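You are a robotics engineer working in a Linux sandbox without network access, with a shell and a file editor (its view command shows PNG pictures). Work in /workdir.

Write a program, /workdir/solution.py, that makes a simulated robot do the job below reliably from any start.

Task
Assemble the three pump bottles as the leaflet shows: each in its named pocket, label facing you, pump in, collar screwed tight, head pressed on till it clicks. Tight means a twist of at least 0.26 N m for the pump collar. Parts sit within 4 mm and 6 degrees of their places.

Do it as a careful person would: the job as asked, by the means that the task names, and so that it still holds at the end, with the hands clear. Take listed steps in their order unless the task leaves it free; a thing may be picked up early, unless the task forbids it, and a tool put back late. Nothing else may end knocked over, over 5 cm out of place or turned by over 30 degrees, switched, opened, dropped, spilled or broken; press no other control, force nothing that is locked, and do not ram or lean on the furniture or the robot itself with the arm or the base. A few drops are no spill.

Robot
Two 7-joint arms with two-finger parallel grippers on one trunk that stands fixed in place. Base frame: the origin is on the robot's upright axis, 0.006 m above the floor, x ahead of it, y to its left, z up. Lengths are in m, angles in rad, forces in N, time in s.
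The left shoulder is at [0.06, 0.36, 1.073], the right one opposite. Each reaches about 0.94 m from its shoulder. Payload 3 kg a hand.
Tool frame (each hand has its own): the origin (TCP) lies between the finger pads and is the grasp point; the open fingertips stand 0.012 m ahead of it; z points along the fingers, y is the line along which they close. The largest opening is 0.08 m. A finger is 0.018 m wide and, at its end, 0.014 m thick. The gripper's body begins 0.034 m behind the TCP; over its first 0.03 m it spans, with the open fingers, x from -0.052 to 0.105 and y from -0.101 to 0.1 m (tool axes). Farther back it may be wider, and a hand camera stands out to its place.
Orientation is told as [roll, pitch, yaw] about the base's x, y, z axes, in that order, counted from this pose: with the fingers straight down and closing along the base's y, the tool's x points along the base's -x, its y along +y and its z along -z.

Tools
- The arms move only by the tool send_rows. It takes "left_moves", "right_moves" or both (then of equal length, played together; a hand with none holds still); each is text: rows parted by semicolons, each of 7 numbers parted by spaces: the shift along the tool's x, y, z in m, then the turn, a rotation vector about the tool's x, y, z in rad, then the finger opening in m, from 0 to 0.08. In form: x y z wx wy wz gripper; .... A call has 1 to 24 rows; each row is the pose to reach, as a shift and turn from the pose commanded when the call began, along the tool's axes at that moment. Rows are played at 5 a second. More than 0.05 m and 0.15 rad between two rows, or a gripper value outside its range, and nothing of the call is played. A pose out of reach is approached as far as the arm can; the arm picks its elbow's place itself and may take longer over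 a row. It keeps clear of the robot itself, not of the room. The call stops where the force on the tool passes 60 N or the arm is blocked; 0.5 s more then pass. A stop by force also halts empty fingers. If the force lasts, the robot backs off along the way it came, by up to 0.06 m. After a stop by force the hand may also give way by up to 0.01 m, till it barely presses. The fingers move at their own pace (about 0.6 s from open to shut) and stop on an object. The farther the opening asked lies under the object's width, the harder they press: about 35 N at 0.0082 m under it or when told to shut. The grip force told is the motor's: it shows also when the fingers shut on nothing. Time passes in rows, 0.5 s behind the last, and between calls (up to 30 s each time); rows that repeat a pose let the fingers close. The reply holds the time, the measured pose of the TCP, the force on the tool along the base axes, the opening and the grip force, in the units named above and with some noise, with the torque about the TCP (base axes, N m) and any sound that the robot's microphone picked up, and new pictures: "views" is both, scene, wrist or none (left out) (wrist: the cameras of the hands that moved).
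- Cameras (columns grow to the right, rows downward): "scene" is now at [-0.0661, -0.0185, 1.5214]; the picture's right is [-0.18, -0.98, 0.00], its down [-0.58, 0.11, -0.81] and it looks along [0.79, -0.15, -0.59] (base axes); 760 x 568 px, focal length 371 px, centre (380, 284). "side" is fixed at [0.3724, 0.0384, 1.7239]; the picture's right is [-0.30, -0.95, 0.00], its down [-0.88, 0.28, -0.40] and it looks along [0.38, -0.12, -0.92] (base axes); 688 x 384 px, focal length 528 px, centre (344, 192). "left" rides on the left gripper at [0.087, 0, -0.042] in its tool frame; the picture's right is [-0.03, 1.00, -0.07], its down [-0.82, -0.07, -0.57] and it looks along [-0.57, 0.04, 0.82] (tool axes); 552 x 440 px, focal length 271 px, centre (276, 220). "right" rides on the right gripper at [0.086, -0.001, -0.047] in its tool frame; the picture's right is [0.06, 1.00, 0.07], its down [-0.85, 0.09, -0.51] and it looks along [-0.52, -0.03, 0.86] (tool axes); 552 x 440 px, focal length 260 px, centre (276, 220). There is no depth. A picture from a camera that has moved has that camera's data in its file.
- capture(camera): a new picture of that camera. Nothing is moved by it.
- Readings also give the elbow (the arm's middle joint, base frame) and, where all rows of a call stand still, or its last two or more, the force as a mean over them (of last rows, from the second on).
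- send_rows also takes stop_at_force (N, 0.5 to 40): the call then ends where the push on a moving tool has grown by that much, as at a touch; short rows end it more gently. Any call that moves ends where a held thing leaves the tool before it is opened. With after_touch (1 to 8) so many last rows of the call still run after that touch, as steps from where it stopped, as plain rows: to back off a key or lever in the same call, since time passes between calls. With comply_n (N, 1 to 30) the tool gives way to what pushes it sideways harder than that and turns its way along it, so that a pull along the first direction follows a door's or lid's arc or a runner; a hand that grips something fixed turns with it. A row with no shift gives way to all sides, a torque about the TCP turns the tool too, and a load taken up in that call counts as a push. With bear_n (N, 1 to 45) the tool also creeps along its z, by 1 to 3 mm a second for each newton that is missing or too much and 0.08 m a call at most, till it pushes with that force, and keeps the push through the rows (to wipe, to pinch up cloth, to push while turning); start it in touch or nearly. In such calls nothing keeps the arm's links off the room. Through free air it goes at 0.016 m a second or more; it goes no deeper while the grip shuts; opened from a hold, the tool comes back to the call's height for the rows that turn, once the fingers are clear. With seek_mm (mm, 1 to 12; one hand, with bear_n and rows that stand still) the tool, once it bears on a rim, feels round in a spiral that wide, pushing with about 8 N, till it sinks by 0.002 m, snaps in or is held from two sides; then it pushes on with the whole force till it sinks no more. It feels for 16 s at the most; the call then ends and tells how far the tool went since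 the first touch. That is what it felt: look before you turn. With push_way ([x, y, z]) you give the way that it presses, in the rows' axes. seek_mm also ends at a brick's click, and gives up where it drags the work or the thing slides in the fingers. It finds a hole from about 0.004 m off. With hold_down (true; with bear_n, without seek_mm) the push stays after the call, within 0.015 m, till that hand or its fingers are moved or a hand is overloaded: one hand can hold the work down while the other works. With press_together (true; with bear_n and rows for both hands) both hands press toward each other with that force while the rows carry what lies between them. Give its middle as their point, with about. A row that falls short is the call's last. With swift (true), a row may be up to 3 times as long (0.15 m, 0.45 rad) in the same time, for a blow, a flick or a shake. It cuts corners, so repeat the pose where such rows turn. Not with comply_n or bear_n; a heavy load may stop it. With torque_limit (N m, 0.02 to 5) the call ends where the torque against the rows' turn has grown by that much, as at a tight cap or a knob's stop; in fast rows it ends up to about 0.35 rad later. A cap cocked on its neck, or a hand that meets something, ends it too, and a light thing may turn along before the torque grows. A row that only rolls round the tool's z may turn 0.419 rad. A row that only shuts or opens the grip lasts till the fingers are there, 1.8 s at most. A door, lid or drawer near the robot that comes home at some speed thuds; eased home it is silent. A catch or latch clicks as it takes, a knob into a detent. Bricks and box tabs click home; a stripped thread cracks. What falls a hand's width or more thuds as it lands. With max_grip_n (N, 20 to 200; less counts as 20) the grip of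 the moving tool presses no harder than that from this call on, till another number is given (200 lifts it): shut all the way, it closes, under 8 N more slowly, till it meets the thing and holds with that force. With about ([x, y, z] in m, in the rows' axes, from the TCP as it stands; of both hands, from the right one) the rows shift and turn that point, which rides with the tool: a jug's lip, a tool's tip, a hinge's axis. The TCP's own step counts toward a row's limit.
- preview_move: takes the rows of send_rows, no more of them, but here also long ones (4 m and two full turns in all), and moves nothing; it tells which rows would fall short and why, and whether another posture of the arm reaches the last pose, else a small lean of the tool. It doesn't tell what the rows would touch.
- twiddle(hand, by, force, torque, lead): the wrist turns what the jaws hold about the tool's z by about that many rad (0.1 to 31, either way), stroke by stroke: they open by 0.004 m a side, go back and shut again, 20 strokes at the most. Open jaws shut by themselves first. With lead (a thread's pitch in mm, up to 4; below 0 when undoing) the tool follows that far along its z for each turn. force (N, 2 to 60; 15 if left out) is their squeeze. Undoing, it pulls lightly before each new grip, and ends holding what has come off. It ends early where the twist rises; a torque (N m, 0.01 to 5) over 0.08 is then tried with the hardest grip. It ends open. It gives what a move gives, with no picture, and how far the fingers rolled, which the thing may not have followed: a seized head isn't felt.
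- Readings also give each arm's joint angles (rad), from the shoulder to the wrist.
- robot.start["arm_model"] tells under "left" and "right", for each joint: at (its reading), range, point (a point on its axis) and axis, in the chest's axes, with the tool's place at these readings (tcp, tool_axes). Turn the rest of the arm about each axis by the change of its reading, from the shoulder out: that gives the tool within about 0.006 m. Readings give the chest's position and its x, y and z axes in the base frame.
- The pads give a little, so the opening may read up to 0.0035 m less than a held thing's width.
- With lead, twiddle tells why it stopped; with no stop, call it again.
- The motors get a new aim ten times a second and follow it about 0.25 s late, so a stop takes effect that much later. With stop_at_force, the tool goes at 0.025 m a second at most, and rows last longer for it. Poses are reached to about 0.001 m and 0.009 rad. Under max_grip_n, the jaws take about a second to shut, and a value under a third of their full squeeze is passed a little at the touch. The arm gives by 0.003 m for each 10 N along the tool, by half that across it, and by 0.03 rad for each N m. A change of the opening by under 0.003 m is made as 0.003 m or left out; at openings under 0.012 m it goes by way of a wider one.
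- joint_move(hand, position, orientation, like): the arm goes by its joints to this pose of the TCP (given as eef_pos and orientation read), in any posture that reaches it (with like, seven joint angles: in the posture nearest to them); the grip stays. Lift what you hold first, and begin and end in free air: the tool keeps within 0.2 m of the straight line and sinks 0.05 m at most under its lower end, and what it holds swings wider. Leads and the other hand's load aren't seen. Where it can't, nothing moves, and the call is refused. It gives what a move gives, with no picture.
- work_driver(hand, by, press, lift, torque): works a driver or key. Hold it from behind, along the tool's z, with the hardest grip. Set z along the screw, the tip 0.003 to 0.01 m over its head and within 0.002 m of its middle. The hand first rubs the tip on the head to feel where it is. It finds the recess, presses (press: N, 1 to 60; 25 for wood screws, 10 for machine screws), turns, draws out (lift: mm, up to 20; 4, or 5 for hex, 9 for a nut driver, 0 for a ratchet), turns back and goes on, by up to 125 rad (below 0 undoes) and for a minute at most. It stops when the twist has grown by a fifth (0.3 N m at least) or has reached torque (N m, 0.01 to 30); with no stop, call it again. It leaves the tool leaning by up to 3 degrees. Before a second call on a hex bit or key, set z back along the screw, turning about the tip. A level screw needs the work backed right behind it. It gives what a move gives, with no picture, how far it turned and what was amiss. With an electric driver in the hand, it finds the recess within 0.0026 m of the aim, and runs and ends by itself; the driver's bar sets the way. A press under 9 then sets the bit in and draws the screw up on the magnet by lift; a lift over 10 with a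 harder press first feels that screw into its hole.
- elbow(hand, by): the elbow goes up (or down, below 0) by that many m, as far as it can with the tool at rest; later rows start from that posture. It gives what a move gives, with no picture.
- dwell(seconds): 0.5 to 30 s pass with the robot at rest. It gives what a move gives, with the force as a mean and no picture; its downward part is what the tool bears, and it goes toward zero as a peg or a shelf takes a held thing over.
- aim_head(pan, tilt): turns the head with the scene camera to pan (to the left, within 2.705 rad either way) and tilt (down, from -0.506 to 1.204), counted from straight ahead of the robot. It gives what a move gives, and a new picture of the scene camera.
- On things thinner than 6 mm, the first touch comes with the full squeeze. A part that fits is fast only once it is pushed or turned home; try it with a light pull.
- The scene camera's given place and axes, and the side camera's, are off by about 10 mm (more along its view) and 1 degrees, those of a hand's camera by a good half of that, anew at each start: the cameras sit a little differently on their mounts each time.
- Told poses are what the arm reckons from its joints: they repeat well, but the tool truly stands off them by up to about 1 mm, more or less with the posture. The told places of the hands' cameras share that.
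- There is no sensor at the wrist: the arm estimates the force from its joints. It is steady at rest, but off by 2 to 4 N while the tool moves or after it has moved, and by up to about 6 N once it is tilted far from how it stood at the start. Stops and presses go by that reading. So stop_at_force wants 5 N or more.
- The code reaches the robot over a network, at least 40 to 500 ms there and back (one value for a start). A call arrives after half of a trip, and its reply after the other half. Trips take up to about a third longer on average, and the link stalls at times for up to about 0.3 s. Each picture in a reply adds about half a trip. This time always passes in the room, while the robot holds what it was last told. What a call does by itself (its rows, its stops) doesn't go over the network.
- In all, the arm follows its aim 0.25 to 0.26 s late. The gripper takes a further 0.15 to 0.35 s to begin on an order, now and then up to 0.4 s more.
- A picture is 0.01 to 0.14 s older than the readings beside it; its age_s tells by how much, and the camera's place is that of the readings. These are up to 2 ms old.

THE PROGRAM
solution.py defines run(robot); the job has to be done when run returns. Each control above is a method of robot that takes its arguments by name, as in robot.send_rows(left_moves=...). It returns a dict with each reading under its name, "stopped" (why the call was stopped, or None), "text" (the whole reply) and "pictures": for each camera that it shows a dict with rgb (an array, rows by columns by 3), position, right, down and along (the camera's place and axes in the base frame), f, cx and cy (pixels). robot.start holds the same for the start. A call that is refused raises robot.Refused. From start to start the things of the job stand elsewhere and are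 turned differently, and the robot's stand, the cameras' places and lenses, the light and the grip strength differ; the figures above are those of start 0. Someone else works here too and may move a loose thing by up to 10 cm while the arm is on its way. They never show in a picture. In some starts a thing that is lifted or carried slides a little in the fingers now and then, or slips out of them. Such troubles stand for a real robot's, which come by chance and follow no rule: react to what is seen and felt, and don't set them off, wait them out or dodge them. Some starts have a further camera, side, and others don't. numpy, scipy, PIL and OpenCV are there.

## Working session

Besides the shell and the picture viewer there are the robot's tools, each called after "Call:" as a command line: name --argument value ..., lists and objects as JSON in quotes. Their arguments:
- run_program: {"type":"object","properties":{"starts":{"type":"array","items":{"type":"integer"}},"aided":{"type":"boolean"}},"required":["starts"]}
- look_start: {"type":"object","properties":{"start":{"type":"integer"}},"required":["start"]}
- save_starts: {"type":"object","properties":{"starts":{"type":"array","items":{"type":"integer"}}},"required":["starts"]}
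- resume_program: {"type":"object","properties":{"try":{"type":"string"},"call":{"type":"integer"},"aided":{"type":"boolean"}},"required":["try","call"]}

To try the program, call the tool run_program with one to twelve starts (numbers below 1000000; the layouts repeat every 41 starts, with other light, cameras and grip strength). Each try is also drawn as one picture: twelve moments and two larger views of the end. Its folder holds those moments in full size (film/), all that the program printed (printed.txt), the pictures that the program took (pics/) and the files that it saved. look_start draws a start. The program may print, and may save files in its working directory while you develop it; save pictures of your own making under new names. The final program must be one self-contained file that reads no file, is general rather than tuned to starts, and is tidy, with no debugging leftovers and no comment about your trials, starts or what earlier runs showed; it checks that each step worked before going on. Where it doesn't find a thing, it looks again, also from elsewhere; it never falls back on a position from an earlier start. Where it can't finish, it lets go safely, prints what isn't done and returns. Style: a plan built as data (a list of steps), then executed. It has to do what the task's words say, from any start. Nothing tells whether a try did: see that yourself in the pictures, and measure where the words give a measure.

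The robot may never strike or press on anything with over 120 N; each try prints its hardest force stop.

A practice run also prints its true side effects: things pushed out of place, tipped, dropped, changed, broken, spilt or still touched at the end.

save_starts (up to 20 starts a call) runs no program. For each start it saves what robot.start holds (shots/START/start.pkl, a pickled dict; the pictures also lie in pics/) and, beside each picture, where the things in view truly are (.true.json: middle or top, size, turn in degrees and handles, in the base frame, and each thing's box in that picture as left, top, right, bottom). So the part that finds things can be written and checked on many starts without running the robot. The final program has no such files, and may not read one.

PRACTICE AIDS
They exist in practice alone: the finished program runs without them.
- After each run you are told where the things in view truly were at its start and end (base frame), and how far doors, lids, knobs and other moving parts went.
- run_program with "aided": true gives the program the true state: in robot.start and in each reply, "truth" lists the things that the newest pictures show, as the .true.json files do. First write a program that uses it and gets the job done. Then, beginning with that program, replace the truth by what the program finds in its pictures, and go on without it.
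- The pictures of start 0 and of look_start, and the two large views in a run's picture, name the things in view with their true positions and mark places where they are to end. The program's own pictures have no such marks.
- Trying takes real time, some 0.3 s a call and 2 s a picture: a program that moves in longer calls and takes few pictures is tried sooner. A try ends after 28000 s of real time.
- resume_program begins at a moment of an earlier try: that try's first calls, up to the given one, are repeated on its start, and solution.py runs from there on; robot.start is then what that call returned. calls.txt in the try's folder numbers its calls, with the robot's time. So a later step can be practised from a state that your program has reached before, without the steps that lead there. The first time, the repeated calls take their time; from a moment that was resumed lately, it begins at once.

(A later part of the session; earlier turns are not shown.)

View /workdir/view/a.png

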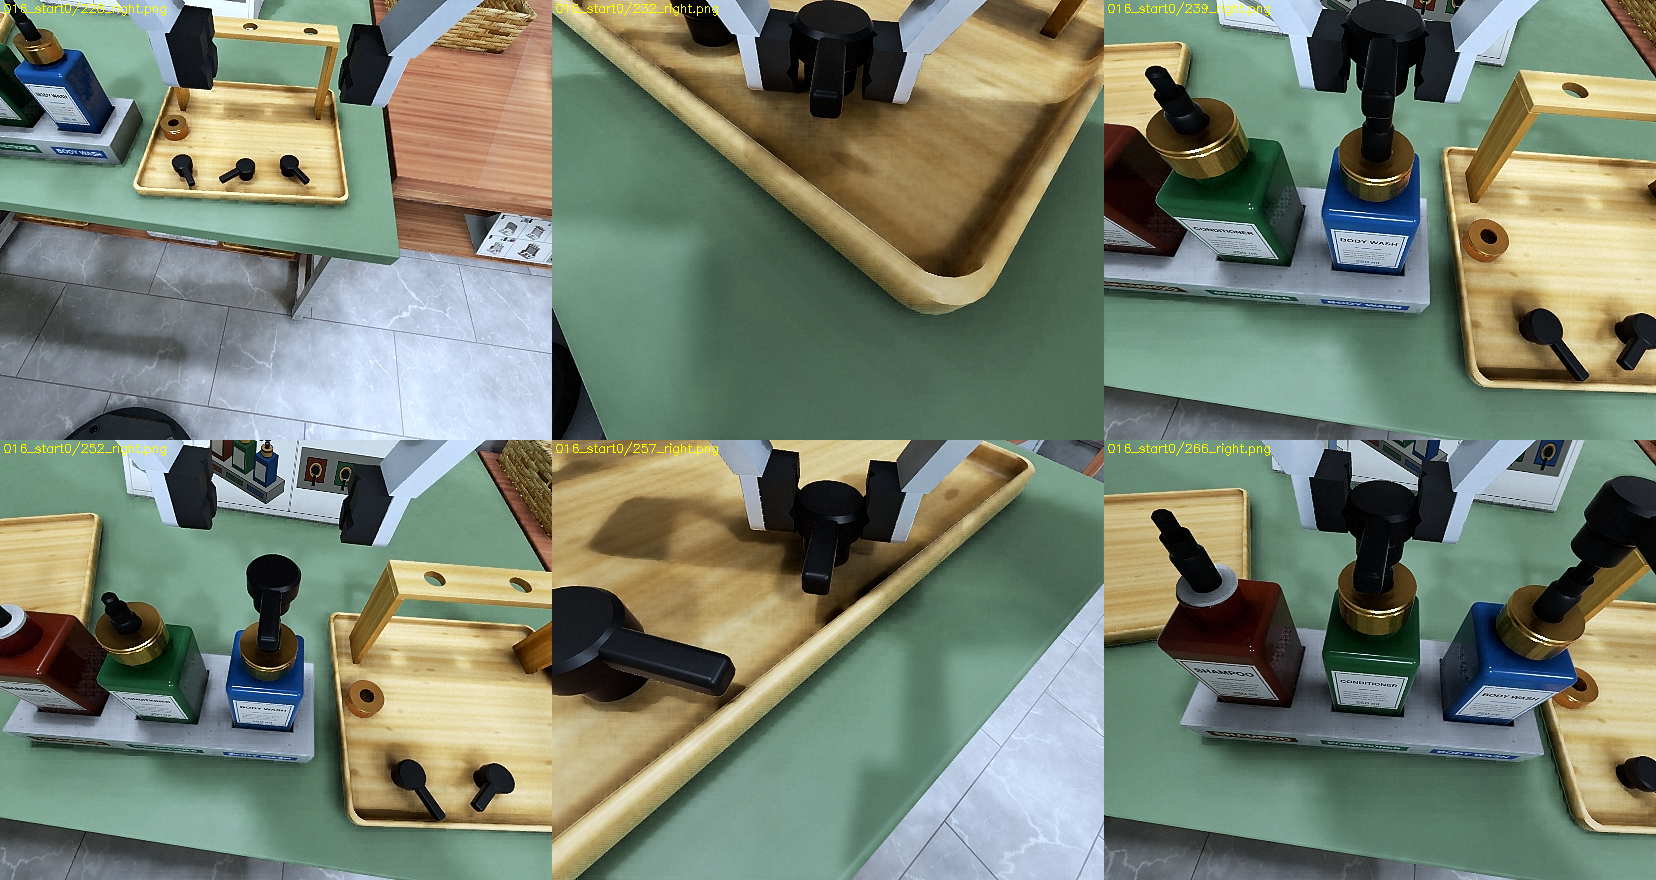

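```bash
cd /workdir; cat dev/t3.py dev/t4.py dev/t5.py | cut -c1-220; tail -c 3500 runs/016_start0/printed.txt
```

```text
def run(robot):
    b=Bot(robot); h='left'
    b.go('right',[.45,-.45,1.05],Y(0))
    T=truth(robot)
    H=[t for t in T if 'holder' in t['name']][0]; hc=np.array(H['centre']); k=H['size'][0]/.26; top=H['foot_top_z'][1]
    ax=U(np.radians(H['yaw']))
    for i,n in enumerate(['brown','green','blue']):
        B=[t for t in T if n in t['name']][0]; c=np.array(B['centre']); c[2]=B['foot_top_z'][1]-.001
        d=(H['yaw']-B['yaw']+210)%360-210; y=-65-d/2; py=y+d
        b.go(h,[*b.p[h][:2],1.0]); b.go(h,R=Y(np.radians(-60)))
        b.go(h,[*c[:2],1.0],Y(np.radians(y)),.045)
        b.go(h,c,step=.02)
        brief(b.go(h,g=0,views='wrist'),h,'grip')
        b.go(h,c+Z*.15)
        t=hc+ax*((i-1)*.083*k+[0,.001,0][i]); t[2]=top+c[2]-B['foot_top_z'][0]
        b.go(h,R=Y(np.radians(-65)))
        b.go(h,[*t[:2],c[2]+.15],Y(np.radians(py+[0,0,2][i])))
        brief(b.go(h,t+Z*.01,views='wrist'),h,'over')
        truth(robot,n,1)
        brief(b.go(h,t-Z*.035,step=.004,stop_at_force=8),h,'in %.4f'%t[2])
        if b.pos(h)[2]>t[2]-.01:
            brief(b.go(h,hold=3,bear_n=8,seek_mm=4),h,'seek'); b.p[h]=b.pos(h)
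        b.go(h,g=.04)
        b.go(h,b.p[h]+Z*.05,views='wrist')
        truth(robot,n,1)
    b.go(h,[.45,.45,1.05],Y(0))
    T=truth(robot); h='right'
    P=[t for t in T if 'dip' in t['name']]
    for i,n in enumerate(['brown','green','blue']):
        B=[t for t in T if n in t['name']][0]
        c=np.array(P[i]['centre']); c[2]=P[i]['foot_top_z'][1]-.018
        b.go(h,[*b.p[h][:2],1.0]); b.go(h,[*c[:2],1.0],Y(0),.04); b.go(h,c+Z*.05,views='wrist'); b.go(h,c,step=.02)
        brief(b.go(h,g=0,views='wrist'),h,'grip')
        b.go(h,c+Z*.12,step=.02)
        t=np.array(B['centre']); t[2]=B['foot_top_z'][1]+c[2]-P[i]['foot_top_z'][0]
        b.go(h,t+Z*.01,Y(.6),views='wrist')
        b.go(h,t-Z*.06,step=.02)
        brief(b.go(h,t-Z*.11,step=.004,stop_at_force=6,views='wrist'),h,'in %.4f'%t[2])
        b.go(h,g=.04)
        b.go(h,b.p[h]+Z*.05,views='wrist')
    b.go(h,[.45,-.45,1.05],Y(0))
    truth(robot,'dip',1)
def run(robot):
    b=Bot(robot); h='left'
    def show():
        t=truth(robot,'brown')[0]; print('  T',t['centre'],t['yaw'],t['tilt']); return t
    B=show()
    b.go(h,[*B['centre'][:2],1.0],Y(np.radians(B['yaw']+90)),.07)
    for name,dz,f,turn in [('body',.024,200,0),('body',.024,20,0),('neck',.002,200,0),('shoulder',.016,200,0),('body',.024,200,0),('body',.024,200,-90),('neck',.002,200,0)]:
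        c=np.array(B['centre']); c[2]=B['foot_top_z'][1]-dz
        b.go(h,c+Z*.05,Y(np.radians(B['yaw']+90+turn))); b.go(h,c,step=.02)
        brief(b.go(h,g=0,max_grip_n=f),h,name+str(f))
        b.go(h,c+Z*.03); b.go(h,c,step=.01)
        b.go(h,g=.07); B=show()
        robot.dwell(seconds=6);B=show()
        b.go(h,c+Z*.05)
def run(robot):
    b=Bot(robot); h='right'; b.g[h]=0
    b.go(h,g=.044); b.go(h,[.6175,-.1187,.96],Y(.5)); b.go(h,[.45,-.35,.96],Y(0))
    T=truth(robot)+robot.capture(camera=h)['truth']
    def show():
        for t in b.r.capture(camera=h)['truth']:
            if 'pump' in t['name'] and t['centre'][2]>.79 and abs(t['centre'][1]-b.p[h][1])<.03 and 'collar' not in t['name']: print('  T',t['name'][:9],t['centre'],t['yaw'],t['tilt'],t['foot_top_z'],end='')
        print()
    for i,(y,yb) in enumerate([(-.377,-.118),(-.309,-.04)]):
        D=[t for t in T if 'head' in t['name'] and abs(t['centre'][1]-y)<.01][0]; a=np.radians(D['yaw'])+np.pi/2
        P=[t for t in T if 'dip' in t['name'] and abs(t['centre'][1]-yb)<.01][0]
        c=np.array(D['centre'])+U(a)*.012; c[2]=D['foot_top_z'][0]+.016
        b.go(h,c+Z*.2,Y(a)); b.go(h,c+Z*.04,views='wrist'); brief(b.go(h,c,step=.01,stop_at_force=10),h)
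        brief(b.go(h,g=0,views='wrist'),h); b.go(h,c+Z*.2)
        t=np.array(P['centre']); t[2]=P['foot_top_z'][1]+.016; t[0]+=.0015*i
        b.go(h,t+Z*.05,Y(0)); b.go(h,t+Z*.004); show()
        brief(b.go(h,t-Z*.02,step=.002,stop_at_force=5),h,'%.4f'%t[2]); show()
        if i==0:
            for j in range(7): brief(b.go(h,b.p[h]-Z*.002),h)
        else:
            brief(b.go(h,hold=3,bear_n=35,seek_mm=3),h); sync(b,h,b.last)
        show(); b.go(h,b.pos(h),g=0);b.go(h,g=.044); b.go(h,b.p[h]+Z*.04); show(); b.go(h,b.p[h]+Z*.04)
 318.0 [0.5813, -0.3697, 0.7505] [0.003, 0.0, 0.696] F [0.1, -0.2, 1.5] M [-0.08, 0.07, -0.14] w 0.0436 0.0 TOUCH
 319.9 [0.5814, -0.3698, 0.7506] [0.003, 0.0, 0.696] F [0.4, -0.4, 0.8] M [-0.04, 0.1, -0.13] w 0.0231 34.7
  T pump with [0.619, -0.118, 0.817] -81.0 0 [0.75, 0.884]  T pump head [0.61, -0.118, 0.901] -90.0 0 [0.891, 0.911]
0.9000 327.4 [0.6201, -0.1173, 0.8965] [0.0, -0.002, 0.0] F [-0.5, -0.1, 2.3] M [-0.25, 0.02, -0.15] w 0.0231 34.7 TOUCH
  T pump with [0.619, -0.118, 0.817] -81.0 0 [0.75, 0.884]  T pump head [0.61, -0.118, 0.894] -90.0 0 [0.884, 0.904]
 328.6 [0.6197, -0.1175, 0.8965] [0.0, -0.004, 0.0] F [-0.4, 0.0, 5.0] M [-0.12, 0.01, -0.13] w 0.0231 34.7
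 329.4 [0.6204, -0.1172, 0.8964] [0.0, -0.004, 0.0] F [-1.7, -0.5, 9.1] M [-0.11, 0.03, -0.16] w 0.0231 35.1
 330.4 [0.6203, -0.1173, 0.8963] [0.001, -0.005, 0.0] F [-2.1, -0.5, 11.8] M [-0.07, 0.04, -0.17] w 0.0231 34.8
 331.2 [0.6205, -0.1173, 0.8962] [0.002, -0.007, 0.0] F [-2.6, -0.8, 15.7] M [-0.06, 0.07, -0.17] w 0.0231 35.0
 332.2 [0.621, -0.1174, 0.8961] [0.002, -0.007, 0.0] F [-3.8, -0.9, 19.6] M [-0.07, 0.11, -0.15] w 0.0231 35.2
 333.1 [0.6211, -0.1171, 0.896] [0.002, -0.009, 0.0] F [-4.3, -1.6, 23.9] M [-0.14, 0.12, -0.14] w 0.0231 35.2
 334.0 [0.6214, -0.1169, 0.896] [0.002, -0.01, 0.0] F [-4.5, -2.6, 28.1] M [-0.18, 0.15, -0.09] w 0.0231 34.6
  T pump with [0.62, -0.118, 0.817] -81.0 1 [0.75, 0.884]  T pump head [0.611, -0.117, 0.894] -90.0 0 [0.884, 0.904]
  T pump with [0.619, -0.118, 0.817] -81.0 0 [0.75, 0.884]  T pump head [0.61, -0.118, 0.894] -90.0 0 [0.884, 0.905]
 345.7 [0.5698, -0.3189, 0.7607] [-0.004, -0.004, -0.841] F [0.2, 0.5, 2.3] M [-0.23, 0.14, -0.04] w 0.0442 0.4 TOUCH
 346.9 [0.5697, -0.3184, 0.7607] [-0.004, -0.004, -0.841] F [0.7, 0.6, 2.0] M [-0.19, 0.16, 0.09] w 0.0218 34.6
  T pump with [0.618, -0.041, 0.817] 76.0 0 [0.75, 0.884]  T pump head [0.607, -0.04, 0.893] -93.0 1 [0.883, 0.904]
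0.9000 354.4 [0.6202, -0.0407, 0.9051] [0.005, 0.005, 0.002] F [0.8, 0.7, 1.3] M [-0.21, 0.21, -0.13] w 0.0218 35.1 TOUCH
  T pump with [0.618, -0.041, 0.817] 76.0 0 [0.75, 0.884]  T pump head [0.608, -0.04, 0.893] -93.0 1 [0.883, 0.904]
 359.1 [0.6213, -0.0395, 0.8979] [-0.004, 0.003, 0.0] F [0.0, 0.3, 5.5] M [-0.07, 0.28, -0.13] w 0.0218 34.6 the right tool went since the first touch: [0.0012, 0.0007, -0.007] heard: snap stopped in row 4 (right hand): it sank and bears again, or is held from two sides; the commanded pose is now the measured one
  T pump with [0.62, -0.04, 0.817] 76.0 1 [0.75, 0.884]  T pump head [0.609, -0.039, 0.886] -93.0 1 [0.875, 0.896]
  T pump with [0.619, -0.04, 0.817] 76.0 0 [0.75, 0.884]  T pump head [0.607, -0.039, 0.886] -93.0 0 [0.876, 0.896]
```

```bash
cd /workdir; for r in 013 014 015; do echo == $r; sed -n '/^def run/,$p' runs/${r}_start0/solution.py | cut -c1-200; cut -c1-230 runs/${r}_start0/printed.txt | tail -32; done
```

```text
== 013
def run(robot):
    b=Bot(robot); h='right'
    T=truth(robot)
    C=[t for t in T if 'collar' in t['name']]
    def show():
        for t in b.r.capture(camera=h)['truth']:
            if 'holder' in t['name'] or t['centre'][2]>.79 and abs(t['centre'][1]-B['centre'][1])<.03: print('  T',t['name'],t['centre'],t['yaw'],t['tilt'],t['foot_top_z'])
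    for i,n in enumerate(['brown','green','blue']):
        B=[t for t in T if n in t['name']][0]; l=[.2,.1,.2][i]
        c=np.array(C[i]['centre']); c[2]=C[i]['foot_top_z'][0]+.0145; R=YL(0.03,l)
        b.go(h,[*b.p[h][:2],.95]); b.go(h,c-R[:,2]*.2,R,.046); b.go(h,c-R[:,2]*.1); 
        brief(b.go(h,c,step=.01,stop_at_force=10),h,'down')
        brief(b.go(h,g=0,views='wrist'),h,'grip')
        b.go(h,c-R[:,2]*.18,step=.02)
        t=np.array(B['centre']); t[2]=B['foot_top_z'][1]+.0145
        b.go(h,t+Z*.05,YL(.6,l)); show()
        brief(b.go(h,t-Z*.015,step=.004,stop_at_force=6),h,'on %.4f'%t[2]); show()
        b.go(h,g=.046); b.go(h,R=Y(.6)); show()
    b.go(h,b.p[h]-Z*.004)
    r=robot.twiddle(hand=h,by=6,force=15,lead=3); brief(r,h); show()
    r=robot.twiddle(hand=h,by=20,force=15,lead=3,torque=.35); brief(r,h); show()
  T stone bottle holder [0.618, -0.041, 0.75] -90.0 0 [0.734, 0.767]
  T green conditioner bottle [0.618, -0.041, 0.797] -90.0 0 [0.743, 0.851]
  T pump with dip tube [0.618, -0.041, 0.817] 76.0 0 [0.75, 0.884]
  T pump collar [0.618, -0.041, 0.854] -116.0 0 [0.846, 0.862]
down 244.4 [0.6369, -0.4073, 0.762] [-0.007, -0.201, 0.028] F [-1.6, 0.3, 1.3] M [-0.16, -0.03, -0.12] w 0.0462 0.0 TOUCH
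grip 246.2 [0.6375, -0.407, 0.7621] [-0.005, -0.201, 0.028] F [-0.5, -1.0, 0.6] M [-0.07, 0.01, -0.13] w 0.0327 34.8
  T stone bottle holder [0.618, -0.041, 0.75] -90.0 0 [0.734, 0.767]
  T blue body wash bottle [0.618, -0.119, 0.797] -90.0 0 [0.743, 0.851]
  T pump with dip tube [0.618, -0.118, 0.817] -90.0 0 [0.75, 0.884]
  T pump collar [0.62, -0.117, 0.901] -109.0 1 [0.893, 0.909]
on 0.8655 254.9 [0.6178, -0.1183, 0.8745] [0.005, -0.201, 0.602] F [-1.2, 1.4, 1.3] M [-0.18, -0.01, -0.17] w 0.0327 34.8 TOUCH
  T stone bottle holder [0.618, -0.041, 0.75] -90.0 0 [0.734, 0.767]
  T blue body wash bottle [0.618, -0.119, 0.797] -90.0 0 [0.743, 0.851]
  T pump with dip tube [0.619, -0.118, 0.817] -90.0 1 [0.75, 0.884]
  T pump collar [0.62, -0.117, 0.859] -109.0 1 [0.85, 0.867]
  T stone bottle holder [0.618, -0.041, 0.75] -90.0 0 [0.734, 0.767]
  T blue body wash bottle [0.618, -0.119, 0.797] -91.0 0 [0.743, 0.851]
  T pump with dip tube [0.618, -0.119, 0.817] -84.0 0 [0.75, 0.884]
  T pump collar [0.618, -0.119, 0.854] -110.0 0 [0.846, 0.862]
 290.1 [0.617, -0.1186, 0.8688] [-0.009, 0.001, 0.874] F [-0.8, 0.9, 0.6] M [-0.24, 0.04, -0.09] w 0.0505 0.1 fingers rolled: 6.004 strokes: 4
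  T stone bottle holder [0.618, -0.041, 0.75] -90.0 0 [0.734, 0.767]
  T blue body wash bottle [0.618, -0.119, 0.797] -91.0 0 [0.743, 0.851]
  T pump with dip tube [0.618, -0.119, 0.817] -83.0 0 [0.75, 0.884]
  T pump collar [0.618, -0.119, 0.851] -93.0 0 [0.843, 0.859]
 344.8 [0.6169, -0.1181, 0.8657] [-0.024, -0.017, 0.601] F [1.2, 0.1, 1.0] M [-0.13, 0.18, -0.18] w 0.0505 0.0 fingers rolled: 9.652 strokes: 6 stopped: the twist at the wrist rose to the torque asked for
  T stone bottle holder [0.695, -0.132, 0.75] 168.0 0 [0.734, 0.767]
  T green conditioner bottle [0.694, -0.132, 0.797] 168.0 0 [0.743, 0.851]
  T pump with dip tube [0.695, -0.132, 0.817] -26.0 0 [0.75, 0.884]
  T blue body wash bottle [0.619, -0.116, 0.797] 169.0 0 [0.743, 0.851]
  T pump with dip tube [0.619, -0.116, 0.817] 175.0 0 [0.75, 0.884]
  T pump collar [0.694, -0.132, 0.854] 142.0 0 [0.846, 0.862]
  T pump collar [0.619, -0.116, 0.847] 38.0 0 [0.839, 0.855]
== 014
def run(robot):
    b=Bot(robot); h='right'
    def show():
        for t in b.r.capture(camera=h)['truth']:
            if 'holder' in t['name'] or 'collar' in t['name'] and abs(t['centre'][1]-b.p[h][1])<.03: print('  T',t['name'],t['centre'],t['yaw'],t['tilt'],t['foot_top_z'])
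    c=np.array([.6175,-.1187,.860])
    b.go(h,c)
    def turn(a,rate=.4,lead=.003,**kw):
        n=int(np.ceil(abs(a)/rate))
        rows=';'.join('0 0 %.5f 0 0 %.4f %.4f'%(lead*a*i/n/6.283,a*i/n,b.g[h]) for i in range(1,n+1))
        g=b.g[h]; r=robot.send_rows(right_moves=rows,**kw); b.last=r
        if r['stopped'] or 'bear_n' in kw: sync(b,h,r); b.g[h]=g
        else: b.p[h]=b.p[h]+b.R[h][:,2]*lead*a/6.283; b.R[h]=b.R[h]@Rot.from_rotvec([0,0,a]).as_matrix()
        brief(r,h,'turn %.2f'%a); 
        if abs(a)>1: print('    ',r[h+'_elbow'],r[h+'_joint angles'])
        return r
    turn(-2.4,lead=0)
    for i in range(3):
        b.go(h,g=0); turn(4,torque_limit=.3); show(); b.go(h,g=.044); turn(-4,lead=0)
    b.go(h,g=0)
    for i in range(25):
        r=turn(.15,rate=.05,bear_n=20)
        if i==0: m0=r[h+'_moment'][2]
        if r[h+'_moment'][2]-m0>.1: show()
turn 0.15 307.1 [0.6186, -0.1175, 0.8525] [-0.002, -0.004, 0.903] F [-4.3, -1.4, 20.4] M [-0.04, 0.32, -0.14] w 0.0327 35.4
turn 0.15 308.4 [0.619, -0.1175, 0.8525] [-0.002, -0.005, 0.754] F [-4.8, -2.5, 21.7] M [-0.08, 0.21, -0.04] w 0.0327 34.5
turn 0.15 309.7 [0.6189, -0.1175, 0.8525] [-0.002, -0.005, 0.611] F [-3.3, -2.8, 20.2] M [0.05, 0.04, 0.1] w 0.0327 35.3
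  T stone bottle holder [0.618, -0.041, 0.75] -90.0 0 [0.734, 0.767]
  T pump collar [0.619, -0.118, 0.847] 145.0 0 [0.839, 0.855]
turn 0.15 311.3 [0.6194, -0.1178, 0.8524] [-0.001, -0.007, 0.466] F [-0.1, 0.0, 16.2] M [-0.38, 0.19, 0.27] w 0.0327 35.4
  T stone bottle holder [0.622, -0.04, 0.75] -92.0 0 [0.734, 0.767]
  T pump collar [0.62, -0.118, 0.847] 137.0 0 [0.839, 0.855]
turn 0.15 312.9 [0.6199, -0.1174, 0.8526] [-0.002, -0.011, 0.326] F [3.4, -0.5, 18.6] M [-0.1, 0.42, 0.62] w 0.0327 35.2
  T stone bottle holder [0.627, -0.04, 0.75] -95.0 0 [0.734, 0.767]
  T pump collar [0.62, -0.118, 0.847] 129.0 0 [0.839, 0.855]
turn 0.15 314.4 [0.6206, -0.1171, 0.8525] [-0.002, -0.012, 0.162] F [0.6, 0.0, 18.7] M [-0.14, -0.01, 0.19] w 0.0327 35.3
  T stone bottle holder [0.635, -0.041, 0.75] -100.0 0 [0.734, 0.767]
  T pump collar [0.621, -0.117, 0.847] 120.0 0 [0.839, 0.855]
turn 0.15 316.1 [0.6209, -0.1178, 0.8525] [-0.002, -0.012, 0.019] F [2.8, -2.4, 20.2] M [-0.41, 0.1, 0.49] w 0.0327 35.2
  T stone bottle holder [0.646, -0.044, 0.75] -108.0 0 [0.734, 0.767]
  T pump collar [0.621, -0.118, 0.847] 112.0 0 [0.839, 0.855]
turn 0.15 317.7 [0.621, -0.1179, 0.8525] [0.0, -0.012, -0.126] F [1.9, -0.4, 20.6] M [-0.22, 0.28, 0.33] w 0.0327 35.2
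  T stone bottle holder [0.656, -0.048, 0.75] -116.0 0 [0.734, 0.767]
  T pump collar [0.621, -0.118, 0.847] 104.0 0 [0.839, 0.855]
turn 0.15 319.2 [0.6208, -0.1181, 0.8525] [0.0, -0.011, -0.276] F [1.6, -0.9, 20.7] M [-0.39, 0.16, 0.3] w 0.0327 35.1
  T stone bottle holder [0.665, -0.054, 0.75] -125.0 0 [0.734, 0.767]
  T pump collar [0.621, -0.118, 0.847] 95.0 0 [0.839, 0.855]
turn 0.15 320.8 [0.621, -0.1184, 0.8524] [0.0, -0.011, -0.431] F [0.7, -1.3, 22.1] M [-0.32, 0.29, 0.4] w 0.0327 34.6
  T stone bottle holder [0.675, -0.062, 0.75] -133.0 0 [0.734, 0.767]
  T pump collar [0.621, -0.119, 0.847] 86.0 0 [0.839, 0.855]
turn 0.15 322.4 [0.6208, -0.1182, 0.8524] [0.0, -0.012, -0.583] F [1.6, -3.8, 21.0] M [-0.23, 0.27, 0.21] w 0.0327 35.3
  T stone bottle holder [0.682, -0.07, 0.75] -142.0 0 [0.734, 0.767]
  T pump collar [0.621, -0.118, 0.847] 77.0 0 [0.839, 0.855]
turn 0.15 324.1 [0.6203, -0.1182, 0.8524] [0.004, -0.009, -0.73] F [2.4, 0.1, 18.6] M [-0.28, 0.33, 0.34] w 0.0327 34.9
  T stone bottle holder [0.688, -0.08, 0.75] -150.0 0 [0.734, 0.767]
  T pump collar [0.621, -0.119, 0.847] 69.0 0 [0.839, 0.855]
== 015
def run(robot):
    b=Bot(robot); h='right'; b.g[h]=0
    def show():
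        T=b.r.capture(camera=h)['truth']
        return [t['yaw'] for t in T if 'holder' in t['name'] or ('collar' in t['name'] or 'blue' in t['name']) and abs(t['centre'][1]-b.p[h][1])<.03]
    b.go(h,g=.044); b.go(h,[.6175,-.1187,.854],Y(1.57)); b.go(h,g=0)
    c=b.p[h].copy(); a=1.57
    def step(d,dz,pic=True):
        nonlocal a
        a-=d; r=b.go(h,c-Z*dz,Y(a),turn=.03,hold=2); print('%.2f'%a,r[h+'_orientation'][2],r[h+'_eef_pos'][2],r[h+'_ft_force'],r[h+'_moment'][2],show() if pic else '',[l for l in r['text'].split('\n')
    m0=step(0,.004,0); step(0,.008,0); m0=step(0.05,.011)
    while step(.06,.011,0)<m0+.1: pass
    for i in range(6): step(.04,.011)
    b.go(h,c); b.go(h,g=.044)
    H=[t for t in robot.capture(camera='side')['truth'] if 'holder' in t['name']][0]; y=np.radians(H['yaw'])
    p=np.array(H['centre'])-U(y)*.108+U(y+np.pi/2)*.058; p[2]=.76
    b.go('left',p+[0,.05,.25],YL(-np.pi/2,.15),0); brief(b.go('left',p,stop_at_force=10),'left')
    b.go(h,g=0)
    for i in range(24): step(.06,0,i%2)
0.98 0.984 0.849 [-4.7, -1.4, 32.1] 0.06  []
0.94 0.95 0.849 [-5.1, -2.4, 32.1] 0.01 [-90.0, -91.0, 145.0] []
0.90 0.904 0.849 [-5.4, -1.9, 32.8] 0.13 [-90.0, -91.0, 142.0] []
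0.86 0.867 0.849 [-6.1, -3.0, 33.6] 0.13 [-90.0, -91.0, 140.0] []
0.82 0.827 0.849 [-4.7, -1.8, 32.8] 0.06 [-90.0, -92.0, 138.0] []
0.78 0.789 0.849 [-4.1, -2.5, 32.0] 0.22 [-90.0, -92.0, 136.0] []
0.74 0.754 0.849 [-5.4, -1.1, 32.3] 0.26 [-90.0, -92.0, 134.0] []
 356.4 [0.6771, 0.069, 0.7637] [-0.002, -0.15, -1.571] F [-0.5, 0.5, 1.6] M [-0.19, 0.02, -0.05] w 0.0 25.7 TOUCH
0.68 0.701 0.85 [-1.7, -0.5, 1.1] 0.23  []
0.62 0.648 0.85 [-0.7, 0.6, 0.0] 0.36 [-91.0, -93.0, 129.0] []
0.56 0.588 0.85 [-0.2, 0.0, 0.0] 0.37  []
0.50 0.523 0.8501 [-0.1, -3.3, 1.1] 0.25 [-91.0, -93.0, 126.0] []
0.44 0.463 0.8501 [-0.1, -0.6, 2.8] 0.26  []
0.38 0.402 0.8502 [-1.8, 0.3, 1.2] 0.2 [-91.0, -93.0, 125.0] []
0.32 0.349 0.8502 [-1.1, -0.8, 2.9] 0.48  []
0.26 0.295 0.8502 [-3.1, -0.7, 1.8] 0.66 [-92.0, -94.0, 121.0] []
0.20 0.241 0.8502 [-2.9, -1.2, 1.8] 0.67  []
0.14 0.181 0.8502 [-1.2, -1.1, 2.8] 0.94 [-92.0, -94.0, 116.0] []
0.08 0.117 0.8502 [-2.4, 0.7, 2.9] 0.77  []
0.02 0.054 0.8502 [-2.1, -1.1, 1.7] 0.69 [-92.0, -94.0, 114.0] []
-0.04 -0.002 0.8502 [0.6, -0.8, 4.2] 0.65  []
-0.10 -0.073 0.8502 [-1.2, -1.3, 2.7] 0.53 [-93.0, -94.0, 113.0] []
-0.16 -0.134 0.8502 [-0.3, -0.6, 1.7] 0.56  []
-0.22 -0.194 0.85 [-1.5, -1.1, 1.1] 0.45 [-93.0, -95.0, 112.0] []
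-0.28 -0.263 0.8502 [0.3, -3.6, 2.9] 0.14  []
-0.34 -0.321 0.8503 [-0.7, -3.9, 3.7] 0.14 [-93.0, -95.0, 112.0] []
-0.40 -0.372 0.8502 [-0.6, -5.0, 3.0] 0.4  []
-0.46 -0.431 0.8503 [0.4, -4.9, 2.0] 0.58 [-93.0, -95.0, 112.0] []
-0.52 -0.492 0.8504 [0.0, -6.1, 3.5] 0.6  []
-0.58 -0.55 0.8502 [-1.6, -6.9, 4.0] 0.66 [-94.0, -95.0, 111.0] []
-0.64 -0.621 0.8512 [0.7, -5.8, 3.1] 0.26  []
-0.70 -0.679 0.8512 [0.5, -6.9, 4.9] 0.28 [-94.0, -94.0, 112.0] []
```

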